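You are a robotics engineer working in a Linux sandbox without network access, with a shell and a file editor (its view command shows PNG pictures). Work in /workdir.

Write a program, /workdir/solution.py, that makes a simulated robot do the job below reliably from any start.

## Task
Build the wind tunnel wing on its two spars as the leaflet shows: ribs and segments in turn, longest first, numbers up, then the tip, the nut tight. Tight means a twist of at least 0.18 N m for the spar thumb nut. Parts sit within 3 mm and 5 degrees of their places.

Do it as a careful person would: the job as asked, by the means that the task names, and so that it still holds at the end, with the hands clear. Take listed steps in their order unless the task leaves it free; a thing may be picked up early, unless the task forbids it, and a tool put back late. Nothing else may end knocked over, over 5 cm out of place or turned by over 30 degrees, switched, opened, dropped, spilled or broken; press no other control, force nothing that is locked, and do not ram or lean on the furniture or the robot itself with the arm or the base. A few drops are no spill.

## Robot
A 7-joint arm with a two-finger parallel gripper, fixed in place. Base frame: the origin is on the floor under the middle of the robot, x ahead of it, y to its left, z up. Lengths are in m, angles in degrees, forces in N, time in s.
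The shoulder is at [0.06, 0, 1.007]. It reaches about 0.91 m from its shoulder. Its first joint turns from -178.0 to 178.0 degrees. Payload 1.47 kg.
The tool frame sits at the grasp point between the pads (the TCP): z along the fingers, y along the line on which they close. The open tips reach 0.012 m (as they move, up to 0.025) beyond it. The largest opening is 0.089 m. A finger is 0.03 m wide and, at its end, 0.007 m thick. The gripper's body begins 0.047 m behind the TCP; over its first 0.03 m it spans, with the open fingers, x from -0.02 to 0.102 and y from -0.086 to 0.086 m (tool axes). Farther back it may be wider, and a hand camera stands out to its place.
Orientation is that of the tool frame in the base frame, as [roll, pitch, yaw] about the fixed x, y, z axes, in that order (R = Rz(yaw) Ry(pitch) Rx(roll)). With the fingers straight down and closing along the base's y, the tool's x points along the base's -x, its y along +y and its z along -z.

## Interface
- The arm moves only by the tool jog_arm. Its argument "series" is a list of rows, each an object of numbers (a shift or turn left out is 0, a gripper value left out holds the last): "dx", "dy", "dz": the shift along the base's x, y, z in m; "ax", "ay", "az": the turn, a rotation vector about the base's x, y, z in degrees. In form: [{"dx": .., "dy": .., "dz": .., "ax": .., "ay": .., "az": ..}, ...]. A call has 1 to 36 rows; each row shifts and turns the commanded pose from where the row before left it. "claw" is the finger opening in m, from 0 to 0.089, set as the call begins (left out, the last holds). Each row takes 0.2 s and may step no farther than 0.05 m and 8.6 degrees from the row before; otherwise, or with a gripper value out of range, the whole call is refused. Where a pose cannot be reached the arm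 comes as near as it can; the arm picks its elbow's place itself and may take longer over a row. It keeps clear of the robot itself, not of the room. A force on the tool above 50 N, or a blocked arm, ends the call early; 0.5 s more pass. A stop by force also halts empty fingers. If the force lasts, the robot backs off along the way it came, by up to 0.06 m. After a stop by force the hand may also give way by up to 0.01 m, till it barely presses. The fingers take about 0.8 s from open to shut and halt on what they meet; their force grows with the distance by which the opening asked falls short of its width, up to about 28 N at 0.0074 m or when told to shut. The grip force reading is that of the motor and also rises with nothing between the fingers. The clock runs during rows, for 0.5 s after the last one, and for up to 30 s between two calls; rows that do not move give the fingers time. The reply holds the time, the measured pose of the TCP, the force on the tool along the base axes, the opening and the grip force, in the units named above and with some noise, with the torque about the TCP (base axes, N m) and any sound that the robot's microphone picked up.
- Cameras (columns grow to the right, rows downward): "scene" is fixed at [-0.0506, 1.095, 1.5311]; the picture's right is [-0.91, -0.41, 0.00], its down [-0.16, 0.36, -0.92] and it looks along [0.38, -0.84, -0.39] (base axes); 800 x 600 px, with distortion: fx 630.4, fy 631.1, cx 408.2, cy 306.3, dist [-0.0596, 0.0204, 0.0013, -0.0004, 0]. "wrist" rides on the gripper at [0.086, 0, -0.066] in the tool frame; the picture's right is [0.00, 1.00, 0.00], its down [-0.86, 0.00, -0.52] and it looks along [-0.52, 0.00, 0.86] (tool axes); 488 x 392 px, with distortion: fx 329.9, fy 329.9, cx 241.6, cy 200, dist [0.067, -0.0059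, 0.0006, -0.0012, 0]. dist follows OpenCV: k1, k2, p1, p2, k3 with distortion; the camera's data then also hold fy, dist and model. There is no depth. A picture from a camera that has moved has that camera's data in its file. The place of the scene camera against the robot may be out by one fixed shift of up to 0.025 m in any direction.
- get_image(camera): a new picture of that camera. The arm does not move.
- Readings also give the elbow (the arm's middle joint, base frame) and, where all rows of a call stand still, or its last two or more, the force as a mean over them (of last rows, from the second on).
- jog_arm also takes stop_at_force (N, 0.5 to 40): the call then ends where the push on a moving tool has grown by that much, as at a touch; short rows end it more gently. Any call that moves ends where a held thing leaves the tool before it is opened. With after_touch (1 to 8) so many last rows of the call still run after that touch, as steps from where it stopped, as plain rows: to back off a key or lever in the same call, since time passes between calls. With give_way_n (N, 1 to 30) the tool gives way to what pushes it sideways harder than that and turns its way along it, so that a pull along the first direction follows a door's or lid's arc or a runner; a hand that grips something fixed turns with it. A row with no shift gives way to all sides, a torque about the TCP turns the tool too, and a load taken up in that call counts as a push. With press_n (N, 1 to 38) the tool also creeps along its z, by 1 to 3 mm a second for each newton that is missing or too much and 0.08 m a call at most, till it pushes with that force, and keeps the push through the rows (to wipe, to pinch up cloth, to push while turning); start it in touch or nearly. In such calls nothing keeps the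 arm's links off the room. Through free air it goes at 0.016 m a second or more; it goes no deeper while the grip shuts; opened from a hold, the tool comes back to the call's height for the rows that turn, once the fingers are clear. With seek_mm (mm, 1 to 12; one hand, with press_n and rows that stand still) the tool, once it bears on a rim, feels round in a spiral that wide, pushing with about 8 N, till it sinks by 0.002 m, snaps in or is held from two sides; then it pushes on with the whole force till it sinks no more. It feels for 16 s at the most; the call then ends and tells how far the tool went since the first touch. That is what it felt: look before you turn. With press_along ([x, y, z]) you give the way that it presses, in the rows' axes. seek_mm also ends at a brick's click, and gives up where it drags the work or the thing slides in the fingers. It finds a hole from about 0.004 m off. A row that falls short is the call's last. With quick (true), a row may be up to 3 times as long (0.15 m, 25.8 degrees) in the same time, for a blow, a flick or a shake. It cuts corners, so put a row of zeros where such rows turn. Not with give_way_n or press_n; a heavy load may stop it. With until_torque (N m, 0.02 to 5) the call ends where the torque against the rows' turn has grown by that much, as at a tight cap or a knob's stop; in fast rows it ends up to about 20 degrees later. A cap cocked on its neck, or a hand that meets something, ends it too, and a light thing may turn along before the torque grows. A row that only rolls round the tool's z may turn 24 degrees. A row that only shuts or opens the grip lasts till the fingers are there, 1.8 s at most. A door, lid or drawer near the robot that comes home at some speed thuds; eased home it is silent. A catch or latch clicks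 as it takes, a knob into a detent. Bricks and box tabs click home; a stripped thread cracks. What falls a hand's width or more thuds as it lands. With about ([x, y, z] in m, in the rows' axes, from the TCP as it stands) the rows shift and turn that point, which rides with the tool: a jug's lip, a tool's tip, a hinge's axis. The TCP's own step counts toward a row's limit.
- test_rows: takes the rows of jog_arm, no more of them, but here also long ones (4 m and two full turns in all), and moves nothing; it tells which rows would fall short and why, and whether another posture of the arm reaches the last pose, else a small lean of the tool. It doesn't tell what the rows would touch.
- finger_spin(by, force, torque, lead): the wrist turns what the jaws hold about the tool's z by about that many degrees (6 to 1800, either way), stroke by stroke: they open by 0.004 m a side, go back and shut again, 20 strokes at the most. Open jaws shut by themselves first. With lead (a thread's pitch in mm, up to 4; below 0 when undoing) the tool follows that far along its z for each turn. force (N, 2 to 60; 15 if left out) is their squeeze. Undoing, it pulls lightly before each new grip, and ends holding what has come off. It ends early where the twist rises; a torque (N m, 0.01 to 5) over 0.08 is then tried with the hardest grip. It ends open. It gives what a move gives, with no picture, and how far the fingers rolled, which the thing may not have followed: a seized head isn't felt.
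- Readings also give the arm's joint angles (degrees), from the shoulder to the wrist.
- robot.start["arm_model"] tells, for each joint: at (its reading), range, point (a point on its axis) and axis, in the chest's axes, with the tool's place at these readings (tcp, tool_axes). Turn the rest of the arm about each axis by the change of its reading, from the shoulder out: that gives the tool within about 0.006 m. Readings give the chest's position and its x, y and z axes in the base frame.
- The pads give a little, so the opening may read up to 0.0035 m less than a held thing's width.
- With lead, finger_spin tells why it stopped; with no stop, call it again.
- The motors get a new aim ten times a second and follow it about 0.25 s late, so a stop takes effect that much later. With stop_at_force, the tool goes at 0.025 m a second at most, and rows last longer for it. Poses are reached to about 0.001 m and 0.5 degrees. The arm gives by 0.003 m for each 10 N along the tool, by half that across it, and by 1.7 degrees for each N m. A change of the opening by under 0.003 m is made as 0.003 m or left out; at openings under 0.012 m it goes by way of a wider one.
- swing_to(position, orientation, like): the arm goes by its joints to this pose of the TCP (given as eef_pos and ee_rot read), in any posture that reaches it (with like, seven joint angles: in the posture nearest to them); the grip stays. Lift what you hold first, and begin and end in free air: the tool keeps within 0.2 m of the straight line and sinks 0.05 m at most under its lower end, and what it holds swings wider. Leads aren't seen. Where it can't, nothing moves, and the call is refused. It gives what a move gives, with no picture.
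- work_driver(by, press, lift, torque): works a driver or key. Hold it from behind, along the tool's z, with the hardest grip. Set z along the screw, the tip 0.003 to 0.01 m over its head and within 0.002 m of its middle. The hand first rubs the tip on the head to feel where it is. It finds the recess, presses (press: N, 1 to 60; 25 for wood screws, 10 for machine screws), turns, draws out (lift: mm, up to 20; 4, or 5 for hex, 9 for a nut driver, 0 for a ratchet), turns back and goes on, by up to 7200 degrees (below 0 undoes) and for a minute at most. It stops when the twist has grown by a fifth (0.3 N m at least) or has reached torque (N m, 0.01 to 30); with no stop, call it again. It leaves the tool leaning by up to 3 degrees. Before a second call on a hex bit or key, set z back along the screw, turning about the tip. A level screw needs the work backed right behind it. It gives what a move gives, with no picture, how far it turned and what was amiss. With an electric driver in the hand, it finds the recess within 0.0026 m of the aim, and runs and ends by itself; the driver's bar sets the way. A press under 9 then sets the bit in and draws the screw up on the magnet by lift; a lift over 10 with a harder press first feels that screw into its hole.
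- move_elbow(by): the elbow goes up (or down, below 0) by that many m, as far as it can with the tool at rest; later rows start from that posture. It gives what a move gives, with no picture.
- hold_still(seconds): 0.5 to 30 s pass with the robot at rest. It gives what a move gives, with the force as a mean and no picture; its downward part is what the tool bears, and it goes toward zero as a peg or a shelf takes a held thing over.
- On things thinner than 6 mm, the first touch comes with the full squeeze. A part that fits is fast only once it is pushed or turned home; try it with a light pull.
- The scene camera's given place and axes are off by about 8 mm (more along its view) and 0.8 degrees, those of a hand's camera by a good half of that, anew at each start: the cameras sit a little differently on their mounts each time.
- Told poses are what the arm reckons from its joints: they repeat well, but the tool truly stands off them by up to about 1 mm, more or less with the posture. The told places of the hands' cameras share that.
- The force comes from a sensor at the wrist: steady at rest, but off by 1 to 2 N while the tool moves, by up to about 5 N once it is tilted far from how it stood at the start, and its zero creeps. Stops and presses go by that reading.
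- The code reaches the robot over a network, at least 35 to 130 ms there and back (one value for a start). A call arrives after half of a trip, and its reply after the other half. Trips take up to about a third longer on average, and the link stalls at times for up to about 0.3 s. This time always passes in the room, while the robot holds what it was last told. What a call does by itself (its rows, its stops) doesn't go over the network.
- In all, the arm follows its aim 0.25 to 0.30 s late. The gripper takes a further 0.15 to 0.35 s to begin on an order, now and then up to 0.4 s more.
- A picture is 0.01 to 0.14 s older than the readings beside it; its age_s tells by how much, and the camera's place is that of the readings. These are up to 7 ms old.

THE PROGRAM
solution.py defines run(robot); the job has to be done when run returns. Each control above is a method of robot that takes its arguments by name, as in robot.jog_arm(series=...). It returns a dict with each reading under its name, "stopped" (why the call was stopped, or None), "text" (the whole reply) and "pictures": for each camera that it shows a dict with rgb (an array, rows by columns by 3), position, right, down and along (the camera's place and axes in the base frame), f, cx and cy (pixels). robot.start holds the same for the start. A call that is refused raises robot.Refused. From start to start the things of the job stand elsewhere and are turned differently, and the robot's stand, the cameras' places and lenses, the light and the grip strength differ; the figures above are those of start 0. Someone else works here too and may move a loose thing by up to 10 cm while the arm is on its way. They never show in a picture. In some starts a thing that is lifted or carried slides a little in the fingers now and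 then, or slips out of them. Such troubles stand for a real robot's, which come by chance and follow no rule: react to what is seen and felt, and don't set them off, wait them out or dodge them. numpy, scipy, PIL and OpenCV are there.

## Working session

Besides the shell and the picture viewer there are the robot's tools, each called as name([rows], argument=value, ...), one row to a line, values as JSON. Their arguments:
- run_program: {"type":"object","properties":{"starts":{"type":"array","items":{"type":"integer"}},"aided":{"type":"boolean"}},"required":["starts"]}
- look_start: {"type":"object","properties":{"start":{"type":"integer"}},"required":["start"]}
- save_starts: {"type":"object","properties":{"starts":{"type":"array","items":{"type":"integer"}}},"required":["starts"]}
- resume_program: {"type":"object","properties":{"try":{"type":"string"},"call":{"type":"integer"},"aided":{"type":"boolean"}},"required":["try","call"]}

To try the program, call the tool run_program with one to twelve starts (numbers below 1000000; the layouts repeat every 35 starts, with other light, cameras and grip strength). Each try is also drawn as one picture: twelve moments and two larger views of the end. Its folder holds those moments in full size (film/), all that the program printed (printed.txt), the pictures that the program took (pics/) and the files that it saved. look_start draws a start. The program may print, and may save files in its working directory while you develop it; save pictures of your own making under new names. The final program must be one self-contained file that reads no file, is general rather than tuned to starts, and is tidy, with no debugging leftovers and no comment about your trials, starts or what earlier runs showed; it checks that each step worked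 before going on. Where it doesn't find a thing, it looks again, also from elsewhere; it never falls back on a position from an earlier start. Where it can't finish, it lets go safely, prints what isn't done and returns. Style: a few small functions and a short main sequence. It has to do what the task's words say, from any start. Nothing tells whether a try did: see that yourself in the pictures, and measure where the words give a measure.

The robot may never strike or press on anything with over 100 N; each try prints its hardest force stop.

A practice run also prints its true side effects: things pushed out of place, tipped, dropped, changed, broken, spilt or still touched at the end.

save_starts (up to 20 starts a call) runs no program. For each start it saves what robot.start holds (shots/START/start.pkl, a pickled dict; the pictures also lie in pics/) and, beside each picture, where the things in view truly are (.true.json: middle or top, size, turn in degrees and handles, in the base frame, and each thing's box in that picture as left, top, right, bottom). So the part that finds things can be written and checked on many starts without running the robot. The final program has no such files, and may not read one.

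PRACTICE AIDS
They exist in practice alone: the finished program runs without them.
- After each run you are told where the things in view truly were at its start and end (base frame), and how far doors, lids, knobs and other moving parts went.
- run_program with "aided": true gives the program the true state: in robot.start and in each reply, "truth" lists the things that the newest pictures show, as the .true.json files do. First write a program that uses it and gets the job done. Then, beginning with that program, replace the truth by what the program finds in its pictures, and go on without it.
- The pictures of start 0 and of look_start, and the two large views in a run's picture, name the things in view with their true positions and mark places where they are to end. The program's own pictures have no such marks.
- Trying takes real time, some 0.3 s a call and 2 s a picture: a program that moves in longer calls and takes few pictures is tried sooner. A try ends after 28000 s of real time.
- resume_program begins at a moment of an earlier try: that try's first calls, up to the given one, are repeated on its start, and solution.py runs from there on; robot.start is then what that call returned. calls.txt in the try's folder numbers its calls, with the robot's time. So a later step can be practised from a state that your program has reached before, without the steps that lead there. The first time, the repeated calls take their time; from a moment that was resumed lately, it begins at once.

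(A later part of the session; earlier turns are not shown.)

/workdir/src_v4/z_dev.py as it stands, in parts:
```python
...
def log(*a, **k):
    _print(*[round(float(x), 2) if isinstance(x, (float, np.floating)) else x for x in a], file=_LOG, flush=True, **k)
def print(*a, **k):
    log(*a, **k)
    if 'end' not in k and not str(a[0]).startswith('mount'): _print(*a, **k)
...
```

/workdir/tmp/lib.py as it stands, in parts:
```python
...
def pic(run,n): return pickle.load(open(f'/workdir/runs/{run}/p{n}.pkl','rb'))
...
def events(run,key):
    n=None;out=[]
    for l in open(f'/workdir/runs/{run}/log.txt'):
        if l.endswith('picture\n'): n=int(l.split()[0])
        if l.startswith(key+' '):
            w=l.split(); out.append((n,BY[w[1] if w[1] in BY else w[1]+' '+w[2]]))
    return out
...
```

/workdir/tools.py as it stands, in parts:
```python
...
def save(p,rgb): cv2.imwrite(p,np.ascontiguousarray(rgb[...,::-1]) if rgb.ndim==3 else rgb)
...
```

run_program(starts=[280,281,282,283,284,285,286,287,288,289,290,291])

```text
start 280: the program ran to its end; ended at 1543 s after 864 calls; force stops 0; side effects: none; picture: runs/042_start280/film.png
truly, at the start (base frame, m): first wing rib middle [0.607, 0.303, 0.746], turned -2.0 degrees; first wing segment middle [0.543, -0.254, 0.74], turned -77.0 degrees; second wing rib middle [0.611, 0.42, 0.746], turned -2.0 degrees; second wing segment middle [0.74, -0.109, 0.741], turned 166.0 degrees; third wing rib middle [0.6, 0.126, 0.746], turned -2.0 degrees; third wing segment middle [0.747, -0.189, 0.74], turned -6.0 degrees; fourth wing rib middle [0.605, 0.244, 0.746], turned -2.0 degrees; fourth wing segment middle [0.646, -0.382, 0.74], turned -1.0 degrees; fifth wing rib middle [0.598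, 0.067, 0.746], turned -2.0 degrees; fifth wing segment middle [0.56, -0.012, 0.741], turned 21.0 degrees; sixth wing rib middle [0.602, 0.185, 0.746], turned -2.0 degrees; sixth wing segment middle [0.632, -0.265, 0.74], turned 97.0 degrees; seventh wing rib middle [0.609, 0.361, 0.746], turned -2.0 degrees; seventh wing segment middle [0.778, -0.312, 0.74], turned -80.0 degrees; wing tip middle [0.479, 0.17, 0.736], turned -107.0 degrees; spar thumb nut middle [0.487, -0.097, 0.737], turned -109.0 degrees
truly, at the end (base frame, m): first wing rib middle [0.751, 0.029, 0.75], turned -90.0 degrees; first wing segment middle [0.751, 0.03, 0.763], turned -90.0 degrees; second wing rib middle [0.75, 0.032, 0.776], turned -90.0 degrees; second wing segment middle [0.751, 0.032, 0.789], turned -90.0 degrees; third wing rib middle [0.751, 0.034, 0.802], turned -90.0 degrees; third wing segment middle [0.751, 0.034, 0.815], turned -90.0 degrees; fourth wing rib middle [0.751, 0.036, 0.828], turned -90.0 degrees; fourth wing segment middle [0.751, 0.035, 0.841], turned -90.0 degrees; fifth wing rib middle [0.751, 0.037, 0.854], turned -90.0 degrees; fifth wing segment middle [0.751, 0.038, 0.867], turned -89.0 degrees; sixth wing rib middle [0.751, 0.04, 0.88], turned -90.0 degrees; sixth wing segment middle [0.751, 0.039, 0.893], turned -91.0 degrees; seventh wing rib middle [0.751, 0.042, 0.906], turned -90.0 degrees; seventh wing segment middle [0.751, 0.042, 0.919], turned -90.0 degrees; wing tip middle [0.751, 0.044, 0.935], turned -90.0 degrees; spar thumb nut middle [0.751, 0.065, 0.948], turned -39.0 degrees
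rib 106: it was lost or held up on the way

start 281: the program ran to its end; ended at 1518 s after 831 calls; force stops 0; side effects: none; picture: runs/042_start281/film.png
truly, at the start (base frame, m): first wing rib middle [0.483, 0.133, 0.746], turned 5.0 degrees; first wing segment middle [0.491, -0.255, 0.74], turned 5.0 degrees; second wing rib middle [0.473, 0.251, 0.746], turned 5.0 degrees; second wing segment middle [0.465, -0.527, 0.741], turned 25.0 degrees; third wing rib middle [0.498, -0.043, 0.746], turned 5.0 degrees; third wing segment middle [0.648, -0.438, 0.74], turned -140.0 degrees; fourth wing rib middle [0.488, 0.075, 0.746], turned 5.0 degrees; fifth wing rib middle [0.503, -0.102, 0.746], turned 5.0 degrees; fifth wing segment middle [0.654, -0.298, 0.74], turned -177.0 degrees; sixth wing rib middle [0.493, 0.016, 0.746], turned 5.0 degrees; seventh wing rib middle [0.478, 0.192, 0.746], turned 5.0 degrees; seventh wing segment middle [0.495, -0.335, 0.74], turned -7.0 degrees; wing tip middle [0.517, -0.168, 0.736], turned 14.0 degrees; spar thumb nut middle [0.385, -0.165, 0.737], turned 170.0 degrees; rib board middle [0.488, 0.075, 0.737], turned -85.0 degrees
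truly, at the end (base frame, m): first wing rib middle [0.651, -0.17, 0.75], turned -90.0 degrees; first wing segment middle [0.652, -0.17, 0.763], turned -90.0 degrees; second wing rib middle [0.651, -0.168, 0.776], turned -90.0 degrees; second wing segment middle [0.65, -0.168, 0.789], turned -90.0 degrees; third wing rib middle [0.651, -0.166, 0.802], turned -90.0 degrees; third wing segment middle [0.651, -0.166, 0.815], turned -90.0 degrees; fourth wing rib middle [0.651, -0.164, 0.828], turned -90.0 degrees; fourth wing segment middle [0.65, -0.164, 0.841], turned -92.0 degrees; fifth wing rib middle [0.651, -0.162, 0.854], turned -92.0 degrees; fifth wing segment middle [0.651, -0.162, 0.867], turned -92.0 degrees; sixth wing rib middle [0.651, -0.16, 0.88], turned -92.0 degrees; sixth wing segment middle [0.651, -0.16, 0.893], turned -91.0 degrees; seventh wing rib middle [0.651, -0.158, 0.906], turned -90.0 degrees; seventh wing segment middle [0.651, -0.159, 0.919], turned -90.0 degrees; wing tip middle [0.651, -0.156, 0.935], turned -90.0 degrees; spar thumb nut middle [0.651, -0.135, 0.948], turned -132.0 degrees
segment 142: it is no longer where it was

start 282: the program ran to its end; ended at 1376 s after 786 calls; force stops 0; side effects: none; picture: runs/042_start282/film.png
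truly, at the start (base frame, m): first wing rib middle [0.491, 0.188, 0.746], turned 0.0 degrees; first wing segment middle [0.39, -0.137, 0.74], turned 86.0 degrees; second wing rib middle [0.49, 0.306, 0.746], turned 0.0 degrees; second wing segment middle [0.572, -0.458, 0.741], turned -179.0 degrees; third wing rib middle [0.492, 0.011, 0.746], turned 0.0 degrees; third wing segment middle [0.481, -0.363, 0.74], turned 21.0 degrees; fourth wing rib middle [0.491, 0.129, 0.746], turned 0.0 degrees; fourth wing segment middle [0.479, -0.523, 0.74], turned 1.0 degrees; fifth wing rib middle [0.492, -0.048, 0.746], turned 0.0 degrees; fifth wing segment middle [0.613, -0.258, 0.74], turned -6.0 degrees; sixth wing rib middle [0.491, 0.07, 0.746], turned 0.0 degrees; sixth wing segment middle [0.528, -0.18, 0.74], turned 5.0 degrees; seventh wing rib middle [0.49, 0.247, 0.746], turned 0.0 degrees; seventh wing segment middle [0.44, -0.287, 0.74], turned 10.0 degrees; wing tip middle [0.607, -0.353, 0.736], turned -117.0 degrees; spar thumb nut middle [0.437, -0.45, 0.737], turned 65.0 degrees
truly, at the end (base frame, m): first wing rib middle [0.651, -0.12, 0.75], turned -90.0 degrees; first wing segment middle [0.651, -0.12, 0.763], turned -90.0 degrees; second wing rib middle [0.651, -0.118, 0.776], turned -90.0 degrees; second wing segment middle [0.651, -0.118, 0.789], turned -89.0 degrees; third wing rib middle [0.651, -0.116, 0.802], turned -88.0 degrees; third wing segment middle [0.651, -0.116, 0.815], turned -88.0 degrees; fourth wing rib middle [0.652, -0.114, 0.828], turned -88.0 degrees; fourth wing segment middle [0.652, -0.115, 0.841], turned -88.0 degrees; fifth wing rib middle [0.651, -0.112, 0.854], turned -90.0 degrees; fifth wing segment middle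 [0.651, -0.113, 0.867], turned -90.0 degrees; sixth wing rib middle [0.651, -0.11, 0.88], turned -90.0 degrees; sixth wing segment middle [0.652, -0.11, 0.893], turned -90.0 degrees; seventh wing rib middle [0.651, -0.108, 0.906], turned -90.0 degrees; seventh wing segment middle [0.651, -0.108, 0.919], turned -90.0 degrees; wing tip middle [0.651, -0.106, 0.935], turned -90.0 degrees; spar thumb nut middle [0.651, -0.085, 0.948], turned 159.0 degrees

start 283: the program ran to its end; ended at 1446 s after 825 calls; force stops 0; side effects: none; picture: runs/042_start283/film.png
truly, at the start (base frame, m): first wing rib middle [0.476, 0.236, 0.746], turned -5.0 degrees; first wing segment middle [0.386, -0.277, 0.74], turned -90.0 degrees; second wing rib middle [0.486, 0.353, 0.746], turned -5.0 degrees; second wing segment middle [0.47, -0.423, 0.741], turned -1.0 degrees; third wing rib middle [0.461, 0.059, 0.746], turned -5.0 degrees; third wing segment middle [0.554, -0.282, 0.74], turned -4.0 degrees; fourth wing rib middle [0.471, 0.177, 0.746], turned -5.0 degrees; fourth wing segment middle [0.532, -0.486, 0.74], turned -174.0 degrees; fifth wing rib middle [0.456, 0.001, 0.746], turned -5.0 degrees; fifth wing segment middle [0.508, -0.154, 0.74], turned -148.0 degrees; sixth wing rib middle [0.466, 0.118, 0.746], turned -5.0 degrees; sixth wing segment middle [0.493, -0.356, 0.74], turned -6.0 degrees; seventh wing rib middle [0.481, 0.295, 0.746], turned -5.0 degrees; seventh wing segment middle [0.657, -0.418, 0.74], turned -86.0 degrees; wing tip middle [0.636, -0.2, 0.736], turned 32.0 degrees; spar thumb nut middle [0.498, -0.074, 0.737], turned 61.0 degrees
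truly, at the end (base frame, m): first wing rib middle [0.651, -0.071, 0.75], turned -91.0 degrees; first wing segment middle [0.651, -0.07, 0.763], turned -89.0 degrees; second wing rib middle [0.651, -0.068, 0.776], turned -89.0 degrees; second wing segment middle [0.652, -0.068, 0.789], turned -89.0 degrees; third wing rib middle [0.651, -0.066, 0.802], turned -89.0 degrees; third wing segment middle [0.651, -0.066, 0.815], turned -89.0 degrees; fourth wing rib middle [0.65, -0.064, 0.828], turned -91.0 degrees; fourth wing segment middle [0.651, -0.064, 0.841], turned -91.0 degrees; fifth wing rib middle [0.651, -0.062, 0.854], turned -90.0 degrees; fifth wing segment middle [0.651, -0.062, 0.867], turned -90.0 degrees; sixth wing rib middle [0.65, -0.06, 0.88], turned -90.0 degrees; sixth wing segment middle [0.651, -0.06, 0.893], turned -90.0 degrees; seventh wing rib middle [0.651, -0.058, 0.906], turned -90.0 degrees; seventh wing segment middle [0.651, -0.058, 0.919], turned -90.0 degrees; wing tip middle [0.651, -0.056, 0.935], turned -90.0 degrees; spar thumb nut middle [0.651, -0.035, 0.948], turned 118.0 degrees

start 284: the program ran to its end; ended at 1666 s after 958 calls; force stops 0; side effects: none; picture: runs/042_start284/film.png
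truly, at the start (base frame, m): first wing rib middle [0.421, 0.139, 0.746], turned -4.0 degrees; first wing segment middle [0.448, -0.276, 0.74], turned -3.0 degrees; second wing rib middle [0.43, 0.256, 0.746], turned -4.0 degrees; second wing segment middle [0.527, -0.5, 0.741], turned -176.0 degrees; third wing rib middle [0.409, -0.038, 0.746], turned -4.0 degrees; third wing segment middle [0.442, -0.405, 0.74], turned -3.0 degrees; fourth wing rib middle [0.417, 0.08, 0.746], turned -4.0 degrees; fourth wing segment middle [0.446, -0.576, 0.74], turned -8.0 degrees; fifth wing rib middle [0.405, -0.097, 0.746], turned -4.0 degrees; fifth wing segment middle [0.424, -0.209, 0.741], turned 2.0 degrees; sixth wing rib middle [0.413, 0.021, 0.746], turned -4.0 degrees; sixth wing segment middle [0.601, -0.333, 0.74], turned 115.0 degrees; seventh wing rib middle [0.426, 0.197, 0.746], turned -4.0 degrees; seventh wing segment middle [0.497, -0.346, 0.74], turned 175.0 degrees; wing tip middle [0.406, -0.158, 0.736], turned -6.0 degrees; spar thumb nut middle [0.523, -0.196, 0.737], turned -64.0 degrees
truly, at the end (base frame, m): first wing rib middle [0.601, -0.171, 0.75], turned -90.0 degrees; first wing segment middle [0.601, -0.171, 0.763], turned -90.0 degrees; second wing rib middle [0.6, -0.169, 0.776], turned -91.0 degrees; second wing segment middle [0.601, -0.168, 0.789], turned -90.0 degrees; third wing rib middle [0.601, -0.167, 0.802], turned -91.0 degrees; third wing segment middle [0.601, -0.167, 0.815], turned -89.0 degrees; fourth wing rib middle [0.6, -0.164, 0.828], turned -91.0 degrees; fourth wing segment middle [0.601, -0.164, 0.841], turned -91.0 degrees; fifth wing rib middle [0.601, -0.162, 0.854], turned -91.0 degrees; fifth wing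 segment middle [0.601, -0.162, 0.867], turned -91.0 degrees; sixth wing rib middle [0.6, -0.16, 0.88], turned -91.0 degrees; sixth wing segment middle [0.601, -0.16, 0.893], turned -91.0 degrees; seventh wing rib middle [0.601, -0.158, 0.906], turned -91.0 degrees; seventh wing segment middle [0.601, -0.158, 0.919], turned -91.0 degrees; wing tip middle [0.601, -0.156, 0.935], turned -90.0 degrees; spar thumb nut middle [0.601, -0.135, 0.948], turned -1.0 degrees
segment 151: the grip did not hold
segment 124: it is no longer where it was
segment 115: it was lost or held up on the way
nut: it is no longer where it was

start 285: the program ran to its end; ended at 1508 s after 853 calls; force stops 0; side effects: none; picture: runs/042_start285/film.png
truly, at the start (base frame, m): first wing rib middle [0.544, 0.329, 0.746], turned 1.0 degrees; first wing segment middle [0.53, -0.088, 0.74], turned -3.0 degrees; second wing rib middle [0.542, 0.447, 0.746], turned 1.0 degrees; second wing segment middle [0.595, -0.327, 0.741], turned 0.0 degrees; third wing rib middle [0.548, 0.152, 0.746], turned 1.0 degrees; third wing segment middle [0.685, -0.213, 0.74], turned 49.0 degrees; fourth wing rib middle [0.546, 0.27, 0.746], turned 1.0 degrees; fourth wing segment middle [0.489, -0.392, 0.74], turned 0.0 degrees; fifth wing rib middle [0.549, 0.093, 0.746], turned 1.0 degrees; fifth wing segment middle [0.488, -0.016, 0.74], turned 10.0 degrees; sixth wing rib middle [0.547, 0.211, 0.746], turned 1.0 degrees; sixth wing segment middle [0.517, -0.23, 0.74], turned 27.0 degrees; seventh wing rib middle [0.543, 0.388, 0.746], turned 1.0 degrees; seventh wing segment middle [0.525, -0.154, 0.74], turned -13.0 degrees; wing tip middle [0.541, 0.038, 0.736], turned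 1.0 degrees; spar thumb nut middle [0.73, -0.093, 0.737], turned -165.0 degrees
truly, at the end (base frame, m): first wing rib middle [0.701, 0.03, 0.75], turned -90.0 degrees; first wing segment middle [0.701, 0.03, 0.763], turned -90.0 degrees; second wing rib middle [0.702, 0.031, 0.776], turned -88.0 degrees; second wing segment middle [0.701, 0.032, 0.789], turned -90.0 degrees; third wing rib middle [0.701, 0.034, 0.802], turned -90.0 degrees; third wing segment middle [0.701, 0.034, 0.815], turned -90.0 degrees; fourth wing rib middle [0.701, 0.036, 0.828], turned -90.0 degrees; fourth wing segment middle [0.701, 0.035, 0.841], turned -89.0 degrees; fifth wing rib middle [0.701, 0.037, 0.854], turned -89.0 degrees; fifth wing segment middle [0.7, 0.038, 0.867], turned -90.0 degrees; sixth wing rib middle [0.701, 0.04, 0.88], turned -90.0 degrees; sixth wing segment middle [0.701, 0.04, 0.893], turned -90.0 degrees; seventh wing rib middle [0.701, 0.042, 0.906], turned -90.0 degrees; seventh wing segment middle [0.701, 0.041, 0.919], turned -90.0 degrees; wing tip middle [0.702, 0.043, 0.935], turned -90.0 degrees; spar thumb nut middle [0.701, 0.065, 0.948], turned -144.0 degrees
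segment 142: it was lost or held up on the way
segment 142: it is no longer where it was

start 286: the program ran to its end; ended at 1460 s after 808 calls; force stops 0; side effects: none; picture: runs/042_start286/film.png
truly, at the start (base frame, m): first wing rib middle [0.54, 0.281, 0.746], turned 3.0 degrees; first wing segment middle [0.531, -0.133, 0.74], turned 0.0 degrees; second wing segment middle [0.54, -0.387, 0.741], turned -2.0 degrees; third wing rib middle [0.547, 0.104, 0.746], turned 3.0 degrees; third wing segment middle [0.694, -0.211, 0.74], turned -75.0 degrees; fourth wing rib middle [0.542, 0.222, 0.746], turned 3.0 degrees; fourth wing segment middle [0.528, -0.443, 0.74], turned 3.0 degrees; fifth wing rib middle [0.55, 0.046, 0.746], turned 3.0 degrees; fifth wing segment middle [0.497, -0.07, 0.741], turned 14.0 degrees; sixth wing rib middle [0.545, 0.163, 0.746], turned 3.0 degrees; sixth wing segment middle [0.523, -0.271, 0.74], turned -6.0 degrees; seventh wing rib middle [0.537, 0.34, 0.746], turned 3.0 degrees; seventh wing segment middle [0.564, -0.211, 0.74], turned -13.0 degrees; wing tip middle [0.558, -0.01, 0.736], turned -2.0 degrees; spar thumb nut middle [0.537, -0.324, 0.737], turned -58.0 degrees
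truly, at the end (base frame, m): first wing rib middle [0.7, -0.021, 0.75], turned -91.0 degrees; first wing segment middle [0.701, -0.021, 0.763], turned -90.0 degrees; second wing rib middle [0.701, -0.019, 0.776], turned -90.0 degrees; second wing segment middle [0.701, -0.019, 0.789], turned -90.0 degrees; third wing rib middle [0.701, -0.016, 0.802], turned -90.0 degrees; third wing segment middle [0.701, -0.016, 0.815], turned -90.0 degrees; fourth wing rib middle [0.701, -0.014, 0.828], turned -90.0 degrees; fourth wing segment middle [0.701, -0.014, 0.841], turned -90.0 degrees; fifth wing rib middle [0.701, -0.012, 0.854], turned -90.0 degrees; fifth wing segment middle [0.701, -0.013, 0.867], turned -90.0 degrees; sixth wing rib middle [0.701, -0.01, 0.88], turned -89.0 degrees; sixth wing segment middle [0.701, -0.01, 0.893], turned -90.0 degrees; seventh wing rib middle [0.701, -0.008, 0.906], turned -91.0 degrees; seventh wing segment middle [0.701, -0.008, 0.919], turned -91.0 degrees; wing tip middle [0.701, -0.006, 0.935], turned -90.0 degrees; spar thumb nut middle [0.701, 0.015, 0.948], turned 31.0 degrees

start 287: the program ran to its end; ended at 1492 s after 824 calls; force stops 0; side effects: none; picture: runs/042_start287/film.png
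truly, at the start (base frame, m): first wing rib middle [0.534, 0.282, 0.746], turned 6.0 degrees; first wing segment middle [0.528, -0.142, 0.74], turned 2.0 degrees; second wing rib middle [0.521, 0.399, 0.746], turned 6.0 degrees; second wing segment middle [0.518, -0.372, 0.741], turned -2.0 degrees; third wing rib middle [0.554, 0.106, 0.746], turned 6.0 degrees; third wing segment middle [0.539, -0.22, 0.74], turned 15.0 degrees; fourth wing rib middle [0.541, 0.223, 0.746], turned 6.0 degrees; fourth wing segment middle [0.504, -0.443, 0.74], turned 7.0 degrees; fifth wing rib middle [0.56, 0.047, 0.746], turned 6.0 degrees; fifth wing segment middle [0.536, -0.078, 0.741], turned -2.0 degrees; sixth wing rib middle [0.547, 0.164, 0.746], turned 6.0 degrees; sixth wing segment middle [0.543, -0.292, 0.74], turned -5.0 degrees; seventh wing rib middle [0.528, 0.34, 0.746], turned 6.0 degrees; seventh wing segment middle [0.699, -0.315, 0.74], turned 75.0 degrees; wing tip middle [0.532, -0.024, 0.736], turned -1.0 degrees; spar thumb nut middle [0.679, -0.202, 0.737], turned -16.0 degrees
truly, at the end (base frame, m): first wing rib middle [0.701, -0.021, 0.75], turned -90.0 degrees; first wing segment middle [0.701, -0.021, 0.763], turned -90.0 degrees; second wing rib middle [0.701, -0.019, 0.776], turned -90.0 degrees; second wing segment middle [0.701, -0.019, 0.789], turned -90.0 degrees; third wing rib middle [0.701, -0.016, 0.802], turned -90.0 degrees; third wing segment middle [0.701, -0.016, 0.815], turned -90.0 degrees; fourth wing rib middle [0.701, -0.014, 0.828], turned -90.0 degrees; fourth wing segment middle [0.701, -0.014, 0.841], turned -90.0 degrees; fifth wing rib middle [0.701, -0.013, 0.854], turned -90.0 degrees; fifth wing segment middle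 [0.7, -0.013, 0.867], turned -90.0 degrees; sixth wing rib middle [0.701, -0.01, 0.88], turned -90.0 degrees; sixth wing segment middle [0.701, -0.01, 0.893], turned -90.0 degrees; seventh wing rib middle [0.701, -0.008, 0.906], turned -90.0 degrees; seventh wing segment middle [0.701, -0.008, 0.919], turned -90.0 degrees; wing tip middle [0.701, -0.006, 0.935], turned -90.0 degrees; spar thumb nut middle [0.701, 0.015, 0.948], turned 58.0 degrees
segment 160: it is no longer where it was

start 288: the program ran to its end; ended at 1435 s after 825 calls; force stops 0; side effects: none; picture: runs/042_start288/film.png
truly, at the start (base frame, m): first wing rib middle [0.563, 0.137, 0.746], turned 2.0 degrees; first wing segment middle [0.64, -0.29, 0.74], turned 4.0 degrees; second wing rib middle [0.559, 0.255, 0.746], turned 2.0 degrees; second wing segment middle [0.681, -0.553, 0.741], turned -73.0 degrees; third wing rib middle [0.57, -0.04, 0.746], turned 2.0 degrees; third wing segment middle [0.509, -0.361, 0.74], turned -14.0 degrees; fourth wing rib middle [0.566, 0.078, 0.746], turned 2.0 degrees; fourth wing segment middle [0.513, -0.559, 0.74], turned -176.0 degrees; fifth wing rib middle [0.573, -0.099, 0.746], turned 2.0 degrees; fifth wing segment middle [0.525, -0.226, 0.741], turned 1.0 degrees; sixth wing rib middle [0.568, 0.019, 0.746], turned 2.0 degrees; sixth wing segment middle [0.532, -0.448, 0.74], turned 1.0 degrees; seventh wing rib middle [0.561, 0.196, 0.746], turned 2.0 degrees; seventh wing segment middle [0.662, -0.375, 0.74], turned 139.0 degrees; wing tip middle [0.479, -0.168, 0.736], turned -179.0 degrees; spar thumb nut middle [0.464, -0.505, 0.737], turned 4.0 degrees
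truly, at the end (base frame, m): first wing rib middle [0.701, -0.17, 0.75], turned -89.0 degrees; first wing segment middle [0.701, -0.17, 0.763], turned -90.0 degrees; second wing rib middle [0.702, -0.168, 0.776], turned -90.0 degrees; second wing segment middle [0.701, -0.168, 0.789], turned -90.0 degrees; third wing rib middle [0.701, -0.167, 0.802], turned -90.0 degrees; third wing segment middle [0.701, -0.166, 0.815], turned -89.0 degrees; fourth wing rib middle [0.701, -0.164, 0.828], turned -89.0 degrees; fourth wing segment middle [0.701, -0.164, 0.841], turned -90.0 degrees; fifth wing rib middle [0.701, -0.162, 0.854], turned -90.0 degrees; fifth wing segment middle [0.701, -0.163, 0.867], turned -90.0 degrees; sixth wing rib middle [0.701, -0.161, 0.88], turned -90.0 degrees; sixth wing segment middle [0.701, -0.161, 0.893], turned -90.0 degrees; seventh wing rib middle [0.701, -0.158, 0.906], turned -90.0 degrees; seventh wing segment middle [0.701, -0.159, 0.919], turned -90.0 degrees; wing tip middle [0.701, -0.156, 0.935], turned -90.0 degrees; spar thumb nut middle [0.701, -0.135, 0.948], turned 103.0 degrees
tip: it is no longer where it was

start 289: the program ran to its end; ended at 1400 s after 794 calls; force stops 0; side effects: none; picture: runs/042_start289/film.png
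truly, at the start (base frame, m): first wing rib middle [0.477, 0.311, 0.746], turned -7.0 degrees; first wing segment middle [0.495, -0.087, 0.74], turned 2.0 degrees; second wing rib middle [0.491, 0.429, 0.746], turned -7.0 degrees; second wing segment middle [0.649, -0.255, 0.741], turned -7.0 degrees; third wing rib middle [0.455, 0.136, 0.746], turned -7.0 degrees; third wing segment middle [0.476, -0.163, 0.74], turned 176.0 degrees; fourth wing rib middle [0.47, 0.253, 0.746], turned -7.0 degrees; fourth wing segment middle [0.443, -0.39, 0.74], turned 27.0 degrees; fifth wing rib middle [0.448, 0.077, 0.746], turned -7.0 degrees; fifth wing segment middle [0.441, 0.007, 0.741], turned -10.0 degrees; sixth wing rib middle [0.463, 0.194, 0.746], turned -7.0 degrees; sixth wing segment middle [0.45, -0.299, 0.74], turned 165.0 degrees; seventh wing rib middle [0.484, 0.37, 0.746], turned -7.0 degrees; seventh wing segment middle [0.672, -0.099, 0.74], turned -26.0 degrees; wing tip middle [0.655, 0.221, 0.736], turned -79.0 degrees; spar thumb nut middle [0.701, -0.374, 0.737], turned 99.0 degrees
truly, at the end (base frame, m): first wing rib middle [0.651, 0.03, 0.75], turned -92.0 degrees; first wing segment middle [0.651, 0.03, 0.763], turned -90.0 degrees; second wing rib middle [0.651, 0.032, 0.776], turned -89.0 degrees; second wing segment middle [0.651, 0.032, 0.789], turned -90.0 degrees; third wing rib middle [0.651, 0.034, 0.802], turned -90.0 degrees; third wing segment middle [0.651, 0.034, 0.815], turned -90.0 degrees; fourth wing rib middle [0.651, 0.036, 0.828], turned -89.0 degrees; fourth wing segment middle [0.651, 0.036, 0.841], turned -92.0 degrees; fifth wing rib middle [0.651, 0.038, 0.854], turned -91.0 degrees; fifth wing segment middle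 [0.651, 0.038, 0.867], turned -90.0 degrees; sixth wing rib middle [0.651, 0.04, 0.88], turned -90.0 degrees; sixth wing segment middle [0.652, 0.04, 0.893], turned -90.0 degrees; seventh wing rib middle [0.651, 0.042, 0.906], turned -90.0 degrees; seventh wing segment middle [0.651, 0.042, 0.919], turned -90.0 degrees; wing tip middle [0.652, 0.044, 0.935], turned -90.0 degrees; spar thumb nut middle [0.651, 0.065, 0.948], turned -173.0 degrees

start 290: the program ran to its end; ended at 1399 s after 784 calls; force stops 0; side effects: none; picture: runs/042_start290/film.png
truly, at the start (base frame, m): first wing rib middle [0.568, 0.232, 0.746], turned -6.0 degrees; first wing segment middle [0.596, -0.228, 0.74], turned -2.0 degrees; second wing rib middle [0.58, 0.35, 0.746], turned -6.0 degrees; second wing segment middle [0.565, -0.484, 0.741], turned 7.0 degrees; third wing rib middle [0.551, 0.056, 0.746], turned -6.0 degrees; third wing segment middle [0.613, -0.288, 0.74], turned 0.0 degrees; fourth wing rib middle [0.562, 0.173, 0.746], turned -6.0 degrees; fourth wing segment middle [0.748, -0.394, 0.74], turned -71.0 degrees; fifth wing rib middle [0.545, -0.003, 0.746], turned -6.0 degrees; fifth wing segment middle [0.561, -0.151, 0.741], turned 5.0 degrees; sixth wing rib middle [0.557, 0.115, 0.746], turned -6.0 degrees; sixth wing segment middle [0.627, -0.402, 0.74], turned -6.0 degrees; seventh wing rib middle [0.574, 0.291, 0.746], turned -6.0 degrees; seventh wing segment middle [0.74, -0.243, 0.74], turned -78.0 degrees; wing tip middle [0.546, -0.062, 0.736], turned -5.0 degrees; spar thumb nut middle [0.529, -0.358, 0.737], turned -82.0 degrees
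truly, at the end (base frame, m): first wing rib middle [0.752, -0.071, 0.75], turned -88.0 degrees; first wing segment middle [0.751, -0.07, 0.763], turned -90.0 degrees; second wing rib middle [0.751, -0.069, 0.776], turned -91.0 degrees; second wing segment middle [0.751, -0.069, 0.789], turned -91.0 degrees; third wing rib middle [0.751, -0.067, 0.802], turned -91.0 degrees; third wing segment middle [0.751, -0.067, 0.815], turned -90.0 degrees; fourth wing rib middle [0.751, -0.065, 0.828], turned -90.0 degrees; fourth wing segment middle [0.751, -0.064, 0.841], turned -89.0 degrees; fifth wing rib middle [0.752, -0.062, 0.854], turned -89.0 degrees; fifth wing segment middle [0.752, -0.061, 0.867], turned -89.0 degrees; sixth wing rib middle [0.751, -0.06, 0.88], turned -89.0 degrees; sixth wing segment middle [0.751, -0.06, 0.893], turned -90.0 degrees; seventh wing rib middle [0.751, -0.058, 0.906], turned -89.0 degrees; seventh wing segment middle [0.751, -0.058, 0.919], turned -90.0 degrees; wing tip middle [0.751, -0.056, 0.935], turned -90.0 degrees; spar thumb nut middle [0.751, -0.035, 0.948], turned 6.0 degrees

start 291: the program ran to its end; ended at 1418 s after 793 calls; force stops 0; side effects: none; picture: runs/042_start291/film.png
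truly, at the start (base frame, m): first wing rib middle [0.566, 0.282, 0.746], turned -1.0 degrees; first wing segment middle [0.565, -0.17, 0.74], turned -8.0 degrees; second wing rib middle [0.569, 0.4, 0.746], turned -1.0 degrees; second wing segment middle [0.68, -0.325, 0.741], turned -3.0 degrees; third wing rib middle [0.562, 0.105, 0.746], turned -1.0 degrees; third wing segment middle [0.569, -0.253, 0.74], turned -1.0 degrees; fourth wing rib middle [0.565, 0.223, 0.746], turned -1.0 degrees; fourth wing segment middle [0.554, -0.447, 0.74], turned 4.0 degrees; fifth wing rib middle [0.56, 0.046, 0.746], turned -1.0 degrees; fifth wing segment middle [0.611, -0.096, 0.741], turned 15.0 degrees; sixth wing rib middle [0.563, 0.164, 0.746], turned -1.0 degrees; sixth wing segment middle [0.516, -0.328, 0.74], turned 23.0 degrees; seventh wing rib middle [0.568, 0.341, 0.746], turned -1.0 degrees; seventh wing segment middle [0.759, -0.189, 0.74], turned -72.0 degrees; wing tip middle [0.542, -0.033, 0.736], turned 6.0 degrees; spar thumb nut middle [0.685, -0.197, 0.737], turned -175.0 degrees
truly, at the end (base frame, m): first wing rib middle [0.751, -0.021, 0.75], turned -91.0 degrees; first wing segment middle [0.751, -0.02, 0.763], turned -90.0 degrees; second wing rib middle [0.751, -0.018, 0.776], turned -90.0 degrees; second wing segment middle [0.751, -0.018, 0.789], turned -90.0 degrees; third wing rib middle [0.751, -0.016, 0.802], turned -90.0 degrees; third wing segment middle [0.751, -0.016, 0.815], turned -90.0 degrees; fourth wing rib middle [0.752, -0.014, 0.828], turned -90.0 degrees; fourth wing segment middle [0.751, -0.014, 0.841], turned -90.0 degrees; fifth wing rib middle [0.751, -0.012, 0.854], turned -90.0 degrees; fifth wing segment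 middle [0.751, -0.012, 0.867], turned -89.0 degrees; sixth wing rib middle [0.751, -0.01, 0.88], turned -89.0 degrees; sixth wing segment middle [0.751, -0.01, 0.893], turned -90.0 degrees; seventh wing rib middle [0.751, -0.008, 0.906], turned -90.0 degrees; seventh wing segment middle [0.751, -0.009, 0.919], turned -90.0 degrees; wing tip middle [0.751, -0.006, 0.935], turned -90.0 degrees; spar thumb nut middle [0.751, 0.015, 0.948], turned -103.0 degrees
```

```bash
cd /workdir; for r in runs/042_*; do r=${r#runs/}; echo "$r $(./ev.sh $r '^nut' | tail -1 | grep -o 'thread at [0-9.]*\|\( -\?[0-9]*s\)*|borne [0-9.]*\|seated[^|]*' | tr '\n' ' ')"; done; grep -a -l 'leant on' runs/042*/log.txt; grep -a -c 'HANGS\|RIGHT\|high road' runs/042*/log.txt
```

```text
042_start280 thread at 948.1  -1s -2s -7s -9s -10s -16s -18s -24s -13s 3s 29s 26s 20s|borne 0.29 seated -0.3 0.65 1.0 0.0 
042_start281 thread at 946.1  -15s -17s -7s 16s 22s 19s 16s 11s|borne 0.21 seated -1.4 0.66 1.0 0.0 
042_start282 thread at 945.8  20s 17s 12s 6s 5s 4s 3s -6s -7s -12s -11s -19s -29s -24s 0s 15s 17s 22s 19s 12s|borne 0.22 seated -2.5 0.74 1.0 0.0 
042_start283 thread at 945.9  16s 19s 11s 13s 15s 13s 14s -4s -10s -5s -5s -6s -16s -11s 1s 19s 22s 31s 30s 21s|borne 0.31 seated -1.5 0.73 1.0 0.0 
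042_start284 thread at 946.9  -18s -19s -24s -25s 17s 35s|borne 0.35 seated -2.4 0.63 0.47 0.71 
042_start285 thread at 947.3  23s 19s 16s|borne 0.23 seated -0.3 0.7 1.0 0.0 
042_start286 thread at 946.8  19s 19s 9s 9s 7s 8s 4s -2s -12s -6s -12s -12s -19s -25s -22s -3s 19s 24s 17s|borne 0.25 seated -0.7 0.66 1.0 0.0 
042_start287 thread at 946.4  -15s -13s -19s -21s -11s 15s 34s|borne 0.34 seated -1.4 0.7 1.0 0.0 
042_start288 thread at 948.8  18s 31s 25s 18s|borne 0.32 seated -1.2 0.75 1.0 0.0 
042_start289 thread at 947.3  -10s -1s -4s -6s -6s -20s -17s -21s -12s 15s 29s 22s|borne 0.27 seated -0.6 0.64 1.0 0.71 
042_start290 thread at 946.6  -11s -13s -19s -20s -27s -19s 4s 26s 24s 19s|borne 0.26 seated -1.1 0.63 1.0 0.0 
042_start291 thread at 946.4  19s 8s 9s 8s 7s -1s 2s -3s -7s -13s -12s -14s -17s -20s 2s 6s 24s 21s 17s|borne 0.24 seated 0.1 0.7 1.0 0.0 
runs/042_start280/log.txt:0
runs/042_start281/log.txt:3
runs/042_start282/log.txt:2
runs/042_start283/log.txt:1
runs/042_start284/log.txt:1
runs/042_start285/log.txt:1
runs/042_start286/log.txt:0
runs/042_start287/log.txt:1
runs/042_start288/log.txt:1
runs/042_start289/log.txt:1
runs/042_start290/log.txt:0
runs/042_start291/log.txt:1
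```

View /workdir/runs/042_start284/film.png

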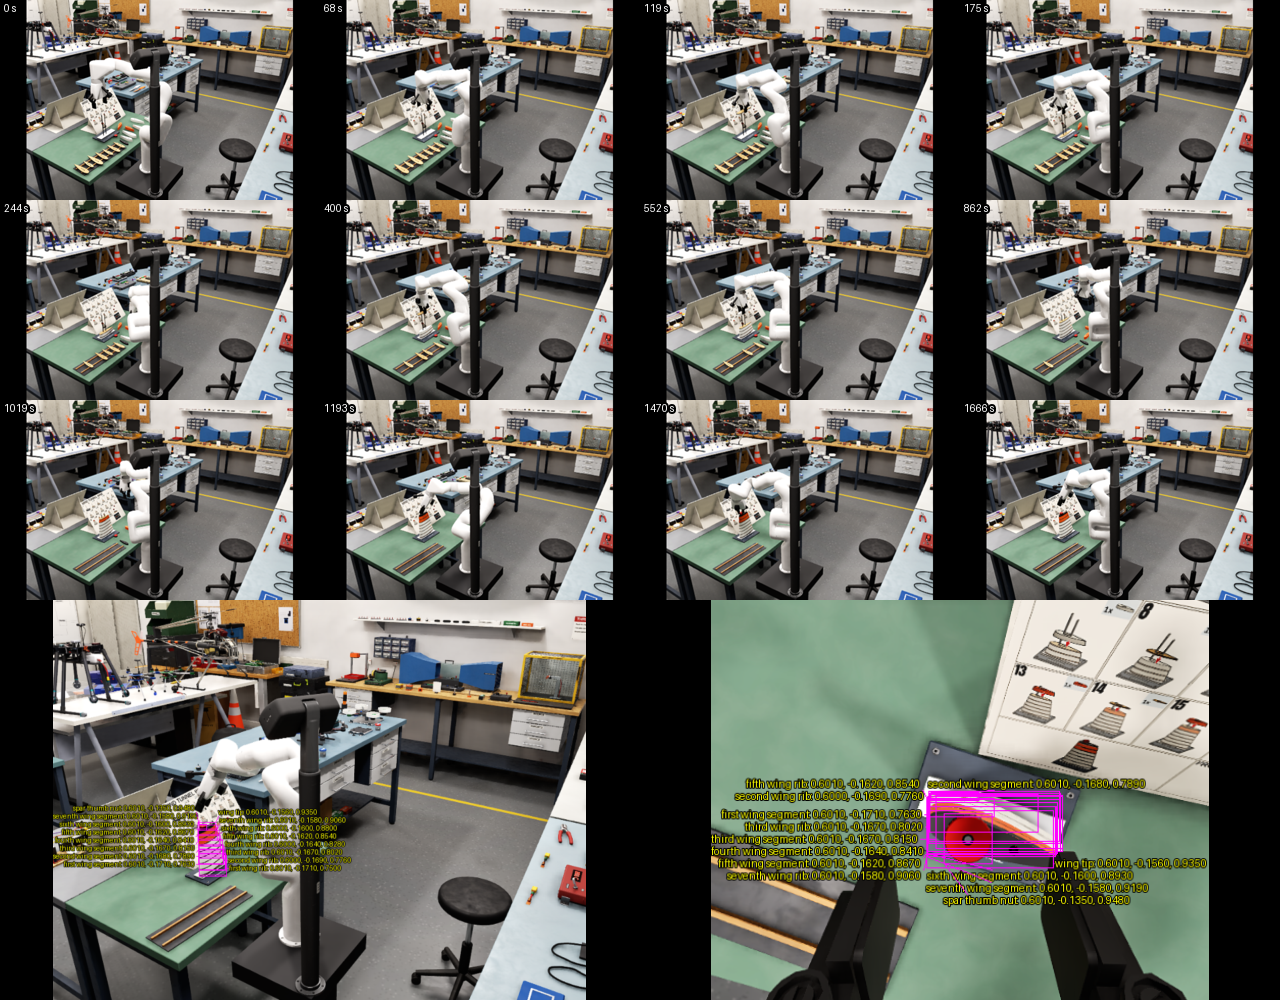

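```bash
cd /workdir && cat > tmp/twist.py <<'E'
import sys,re,glob,numpy as np
for run in sys.argv[1:]:
    L=open(f'{run}/log.txt').read().split('\n')
    sp=[l for l in L if l.startswith('spars')]
    if not sp: continue
    ax=np.array([float(x) for x in re.search(r'\[(.*?)\]',sp[-1]).group(1).split()])[:2]
    def parse(l):
        a=[np.array(eval(x)) for x in re.findall(r'\[[^\]]*\]',l)[:3]]
        return a+[float(re.search(r'op ([\d.]+)',l).group(1))]
    k=[i for i,l in enumerate(L) if l.startswith('borne')]
    if not k: print(run,'no borne'); continue
    k=k[-1]; zero=[parse(l) for l in L[k+1:k+4]]
    F0=np.mean([z[1] for z in zero],0); T0=np.mean([z[2] for z in zero],0)
    steps=[]; i=k
    while not (L[i].startswith('stroke') and 'step' not in L[i]):
        if L[i].startswith('stroke'): steps.append(parse(L[i-1]))
        i-=1
    out=[]
    for p,F,T,op in steps[::-1][-6:]:
        r=p[:2]-ax; f=F-F0; t=(T-T0)[2]
        out.append(f'{t:.2f}/{t+r[0]*f[1]-r[1]*f[0]:.2f}(F{np.linalg.norm(f[:2]):.0f} r{1000*np.linalg.norm(r):.0f} o{op})')
    print(run[-8:],' '.join(out))
E
python3 tmp/twist.py runs/042_*; ./ev.sh 042_start281 '^nut' | cut -c1-600;  ./ev.sh 042_start282 '^nut' | cut -c1-600; ./ev.sh 042_start285 '^nut' | cut -c1-600
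```

```text
start280 -0.24/-0.25(F2 r4 o25.5) -0.13/-0.14(F2 r4 o25.1) 0.03/0.02(F1 r4 o24.7) 0.29/0.29(F0 r4 o25.1) 0.26/0.26(F1 r4 o25.5) 0.20/0.19(F1 r4 o25.8)
start281 -0.08/-0.08(F1 r0 o25.2) 0.15/0.15(F1 r0 o25.2) 0.21/0.21(F0 r0 o25.2) 0.18/0.18(F1 r0 o25.5) 0.15/0.15(F1 r0 o26.0) 0.10/0.10(F1 r0 o26.3)
start282 -0.00/-0.00(F0 r1 o24.8) 0.15/0.15(F1 r1 o25.2) 0.17/0.17(F1 r0 o25.5) 0.22/0.22(F0 r0 o25.9) 0.19/0.19(F1 r0 o26.2) 0.12/0.12(F2 r0 o26.2)
start283 0.02/0.02(F0 r1 o25.2) 0.20/0.20(F0 r1 o25.2) 0.23/0.23(F1 r1 o25.5) 0.32/0.32(F0 r1 o26.0) 0.31/0.31(F0 r1 o26.0) 0.22/0.22(F0 r1 o26.5)
start284 -0.17/-0.17(F0 r12 o26.4) -0.18/-0.19(F1 r11 o26.0) -0.23/-0.25(F4 r12 o25.7) -0.24/-0.24(F1 r11 o25.2) 0.18/0.17(F1 r12 o24.8) 0.36/0.35(F1 r12 o25.2)
start285 0.22/0.22(F1 r4 o25.8) 0.18/0.18(F1 r3 o26.5) 0.15/0.16(F3 r3 o26.5)
start286 -0.24/-0.24(F0 r0 o25.5) -0.21/-0.21(F1 r0 o25.3) -0.02/-0.02(F1 r0 o24.9) 0.20/0.20(F1 r0 o25.3) 0.25/0.25(F3 r0 o25.5) 0.18/0.18(F0 r0 o26.0)
start287 -0.12/-0.12(F0 r0 o25.8) -0.18/-0.18(F1 r0 o25.5) -0.20/-0.20(F1 r0 o25.5) -0.10/-0.10(F0 r0 o25.1) 0.16/0.16(F1 r0 o25.1) 0.35/0.35(F1 r0 o25.5)
start288 0.19/0.19(F3 r1 o25.2) 0.32/0.32(F0 r1 o25.6) 0.26/0.26(F1 r1 o26.0) 0.19/0.19(F3 r1 o26.4)
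start289 -0.19/-0.19(F4 r8 o26.0) -0.23/-0.24(F1 r8 o25.6) -0.14/-0.15(F2 r8 o25.2) 0.13/0.13(F3 r8 o25.2) 0.27/0.27(F0 r8 o25.2) 0.20/0.20(F3 r8 o25.6)
start290 -0.26/-0.25(F3 r2 o25.6) -0.18/-0.17(F5 r2 o25.2) 0.05/0.05(F1 r2 o24.8) 0.27/0.28(F5 r3 o25.2) 0.25/0.25(F0 r2 o25.6) 0.20/0.21(F3 r3 o25.9)
start291 -0.20/-0.20(F2 r2 o25.6) 0.02/0.02(F1 r2 o25.2) 0.06/0.06(F2 r2 o25.2) 0.24/0.24(F0 r2 o25.2) 0.21/0.21(F3 r2 o25.6) 0.17/0.17(F0 r2 o26.0)
nut [0 4 0] 0|s0.89|askew [-0.9 -2 -0]|s0.86|askew [-1.4 -2.2 -0]|held [-0.7 0 -1] [0.9 1.2 0.3] 0.77|B953.1|y[-0.7 -0.4]|B952.9|y[-0.9 -0.6]|thread at 946.1|ck568 -1 0 -3 -3 -1 3 0 -2 -1 -4 1 -1 -1 0 -2 1 0 0 3 -3 -3 -1 0 -1 -2 -3 -2 -3 !799:5: torque grew by amount asked; commanded po 1 -15s -17s -7s 16s 22s 19s 16s 11s|borne 0.21|seated -1.4 0.66 1.0 0.0|ck830
nut 0|s0.87|askew [-2 -1.2 -0]|s0.83|askew [-0.9 -0.6 -0]|held [-0.2 0.2 0.1] [0.1 -0.3 -0] 0.73|y[-0.4 -0.2]|thread at 945.8|ck507 -1 -1 -1 0 -2 -2 -1 2 -3 -1 3 -1 1 -2 0 -1 1 0 -2 -2 -1 -3 0 -3 -2 -3 -2 !730:19: torque grew by amount asked; commanded p 13 20s 17s 12s 6s 5s 4s 3s -6s -7s -12s -11s -19s -29s -24s 0s 15s 17s 22s 19s 12s|borne 0.22|seated -2.5 0.74 1.0 0.0|ck785
nut [5 -7 -0] -45|s0.82|s0.84|askew [1.2 -1.7 0]|high road 0.9|held [-0.4 -0.7 -0.1] [-0.2 0.6 0] 0.78|B954.2|y[-1.1 -1]|thread at 947.3|ck608 -6 -3 -5 -6 0 -6 -4 -1 -5 -5 -5 0 -6 -7 -4 -5 -6 -4 -3 -4 -4 -4 -2 -3 -5 -3 -3 !831:19: torque grew by amount asked; commanded p -9 23s 19s 16s|borne 0.23|seated -0.3 0.7 1.0 0.0|ck852
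```

```bash
cd /workdir && for s in 281 282 283 284 285; do echo == $s; ./ev.sh 042_start$s 'HANGS|RIGHT|high road' | cut -c1-330; done; for s in 287 288 289 291; do echo == $s; ./ev.sh 042_start$s 'HANGS|RIGHT|high road' | cut -c1-330; done
```

```text
== 281
seg 142 -75|s0.97|s0.9|high road 1.02|held [0.2 0.1 0.5] [-0.3 0.2 0.2] 0.91|B939.1|r890 861 0.22|seated -0.0 0.52 0.74 0.0|ck271
seg 133 [1 -18 -0] 119|s0.91|s0.9|high road 0.96|held [-0.3 0.1 -0.1] [-0.2 0.2 0] 0.83|r886 884 0.24|seated -1.1 0.48 0.76 0.0|ck331
seg 124 [6 0 -0] 151|s0.93|s0.88|high road 0.93|held [1 -0.9 1.5] [-3.4 -0.2 0.5] 0.88|B939.4|r890 884 0.27|seated 1.4 0.47 0.89 0.0|ck390
== 282
seg 142 116|s0.95|s0.9|high road 0.93|held [-0.3 0 -0.9] [0 0.6 0.1] 0.95 !218: thud|r890 867 0.2|seated -3.2 0.63 0.71 0.0|ck222
seg 133 126|s0.88|s0.86|high road 0.93|held [0.3 0 -1.1] [0 0.7 -0.2] 0.96|r890 864 0.31|seated 0.1 0.59 0.74 0.0|ck284
== 283
tip 128|s0.63|s0.67|high road 0.96|held [0.1 0.3 -0.5] [-0.1 0 -0.3] 0.84|B954.2|y[0.1 -1]|B938.3|r931 928 0.78|seated -2.4 0.79 1.0 0.0|ck514
== 284
seg 151 [3 -12 -0] -58|s0.91|s0.82|high road 1.02|held [0.3 0.2 -0.7] [-0.3 0.4 0] 0.93 !208: thud|r894 867 0.26|seated -4.9 0.52 0.71 0.0|ck212
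== 285
nut [5 -7 -0] -45|s0.82|s0.84|askew [1.2 -1.7 0]|high road 0.9|held [-0.4 -0.7 -0.1] [-0.2 0.6 0] 0.78|B954.2|y[-1.1 -1]|thread at 947.3|ck608 -6 -3 -5 -6 0 -6 -4 -1 -5 -5 -5 0 -6 -7 -4 -5 -6 -4 -3 -4 -4 -4 -2 -3 -5 -3 -3 !831:19: torque grew by amount asked; commanded p -9 23s 19s 16s|borne 0.23|seated -0.3 0.7 1.0 0.0|ck852
== 287
nut 0|s0.87|s0.86|askew [-0.1 -1.8 -0]|high road 0.87|held [-1.2 0.2 -0.5] [-0.3 1.2 0.1] 0.78|B953.2|y[-0.9 -0.4]|thread at 946.4|ck563 0 -2 -2 -1 -1 0 0 -2 0 -1 -2 1 -3 -1 -1 -3 -3 -3 -1 -3 -4 -3 -3 -1 -1 -2 -2 -10 !794:5: torque grew by amount asked; commanded po -14 -15s -13s -19s -21s -11s 15s 34s|borne 0.34|seated -1.4 0.7
== 288
rib 142 -7|s0.95|s0.92|high road 0.87|held [0.3 -0.1 -0.2] [-0.1 0 0.1] 0.82|B939.0|r902 888 0.3|seated 0.1 0.72 0.89 0.0|ck209
== 289
tip -80|s0.79|s0.8|high road 1.02|held [-0.4 -0.1 0.8] [0.1 -0.1 0.3] 0.83|B939.1|r931 928 0.82|seated -1.6 0.82 1.0 0.0|ck505
== 291
seg 151 154|s0.9|s0.84|high road 0.93|held [-0.8 0.3 1.4] [-0.2 0.4 -0.1] 0.91 !166: thud|r894 886 0.23|seated 0.4 0.54 0.76 0.0|ck170
```

```bash
cd /workdir && ./ev.sh 042_start280 'rib 106' | cut -c1-400; ./ev.sh 042_start284 'seg 115|seg 151' | cut -c1-400; ./ev.sh 042_start285 'seg 142' | cut -c1-400; cd tmp; cat > num.py <<'E'
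from lib import *
ims=[]
for run,names in (('042_start280',['rib 106','rib 160']),('042_start284',['segment 115']),('042_start285',['segment 142'])):
    for n,p in events(run,'seen'):
        if p.name in names:
            im=pic(run,n)[0]['rgb'].copy(); cv2.putText(im,f'{run[-3:]} {p.name} {n}',(5,20),0,0.6,(255,0,255),2); ims.append(im)
while len(ims)%4: ims.append(ims[0]*0)
Image.fromarray(np.vstack([np.hstack(ims[i:i+4]) for i in range(0,len(ims),4)])).save('num.png')
E
sed -i '1a from PIL import Image' num.py; python3 num.py
```

```text
rib 106 -144|s0.86|s0.96|askew [0.2 -0.3 0] !437:6: held thing left tool; commanded pose is n|rib 106: it was lost or held up on the way <survey>
rib 106 [-1 -9 -0] -148|s0.97|askew [0 -8.9 -0]|s0.97|askew [-0.4 -8.9 -0.1]|held [0.1 -0.2 0.2] [0.3 0.1 0] 0.86|B940.0|r918 905 0.85|seated 0.8 0.85 0.71 0.03|ck502
seg 151 -49|s0.9|s0.86 !148:5: held thing left tool; commanded pose is n|segment 151: the grip did not hold <survey>
seg 151 [3 -12 -0] -58|s0.91|s0.82|high road 1.02|held [0.3 0.2 -0.7] [-0.3 0.4 0] 0.93 !208: thud|r894 867 0.26|seated -4.9 0.52 0.71 0.0|ck212
seg 115 33|s0.89|s0.87 !484:24: held thing left tool; commanded pose is |segment 115: it was lost or held up on the way <survey>
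seg 115 -133|s0.86|s0.76|held [1.9 0.3 -0.8] [-0.3 0.2 -0.6] 0.94|r890 883 0.72|seated -0.7 0.71 0.87 0.0|ck547
seg 142 110|s0.92|s0.81 !211:5: held thing left tool; commanded pose is n|segment 142: it was lost or held up on the way <survey>
seg 142 99|s0.92|s0.11|segment 142: it is no longer where it was <survey>
seg 142 105|s0.91|s0.81|held [-1.4 0.3 1.5] [-0.3 0.4 -0.5] 0.93|B940.1|r894 874 0.2|seated -0.2 0.53 0.68 0.0|ck319
```

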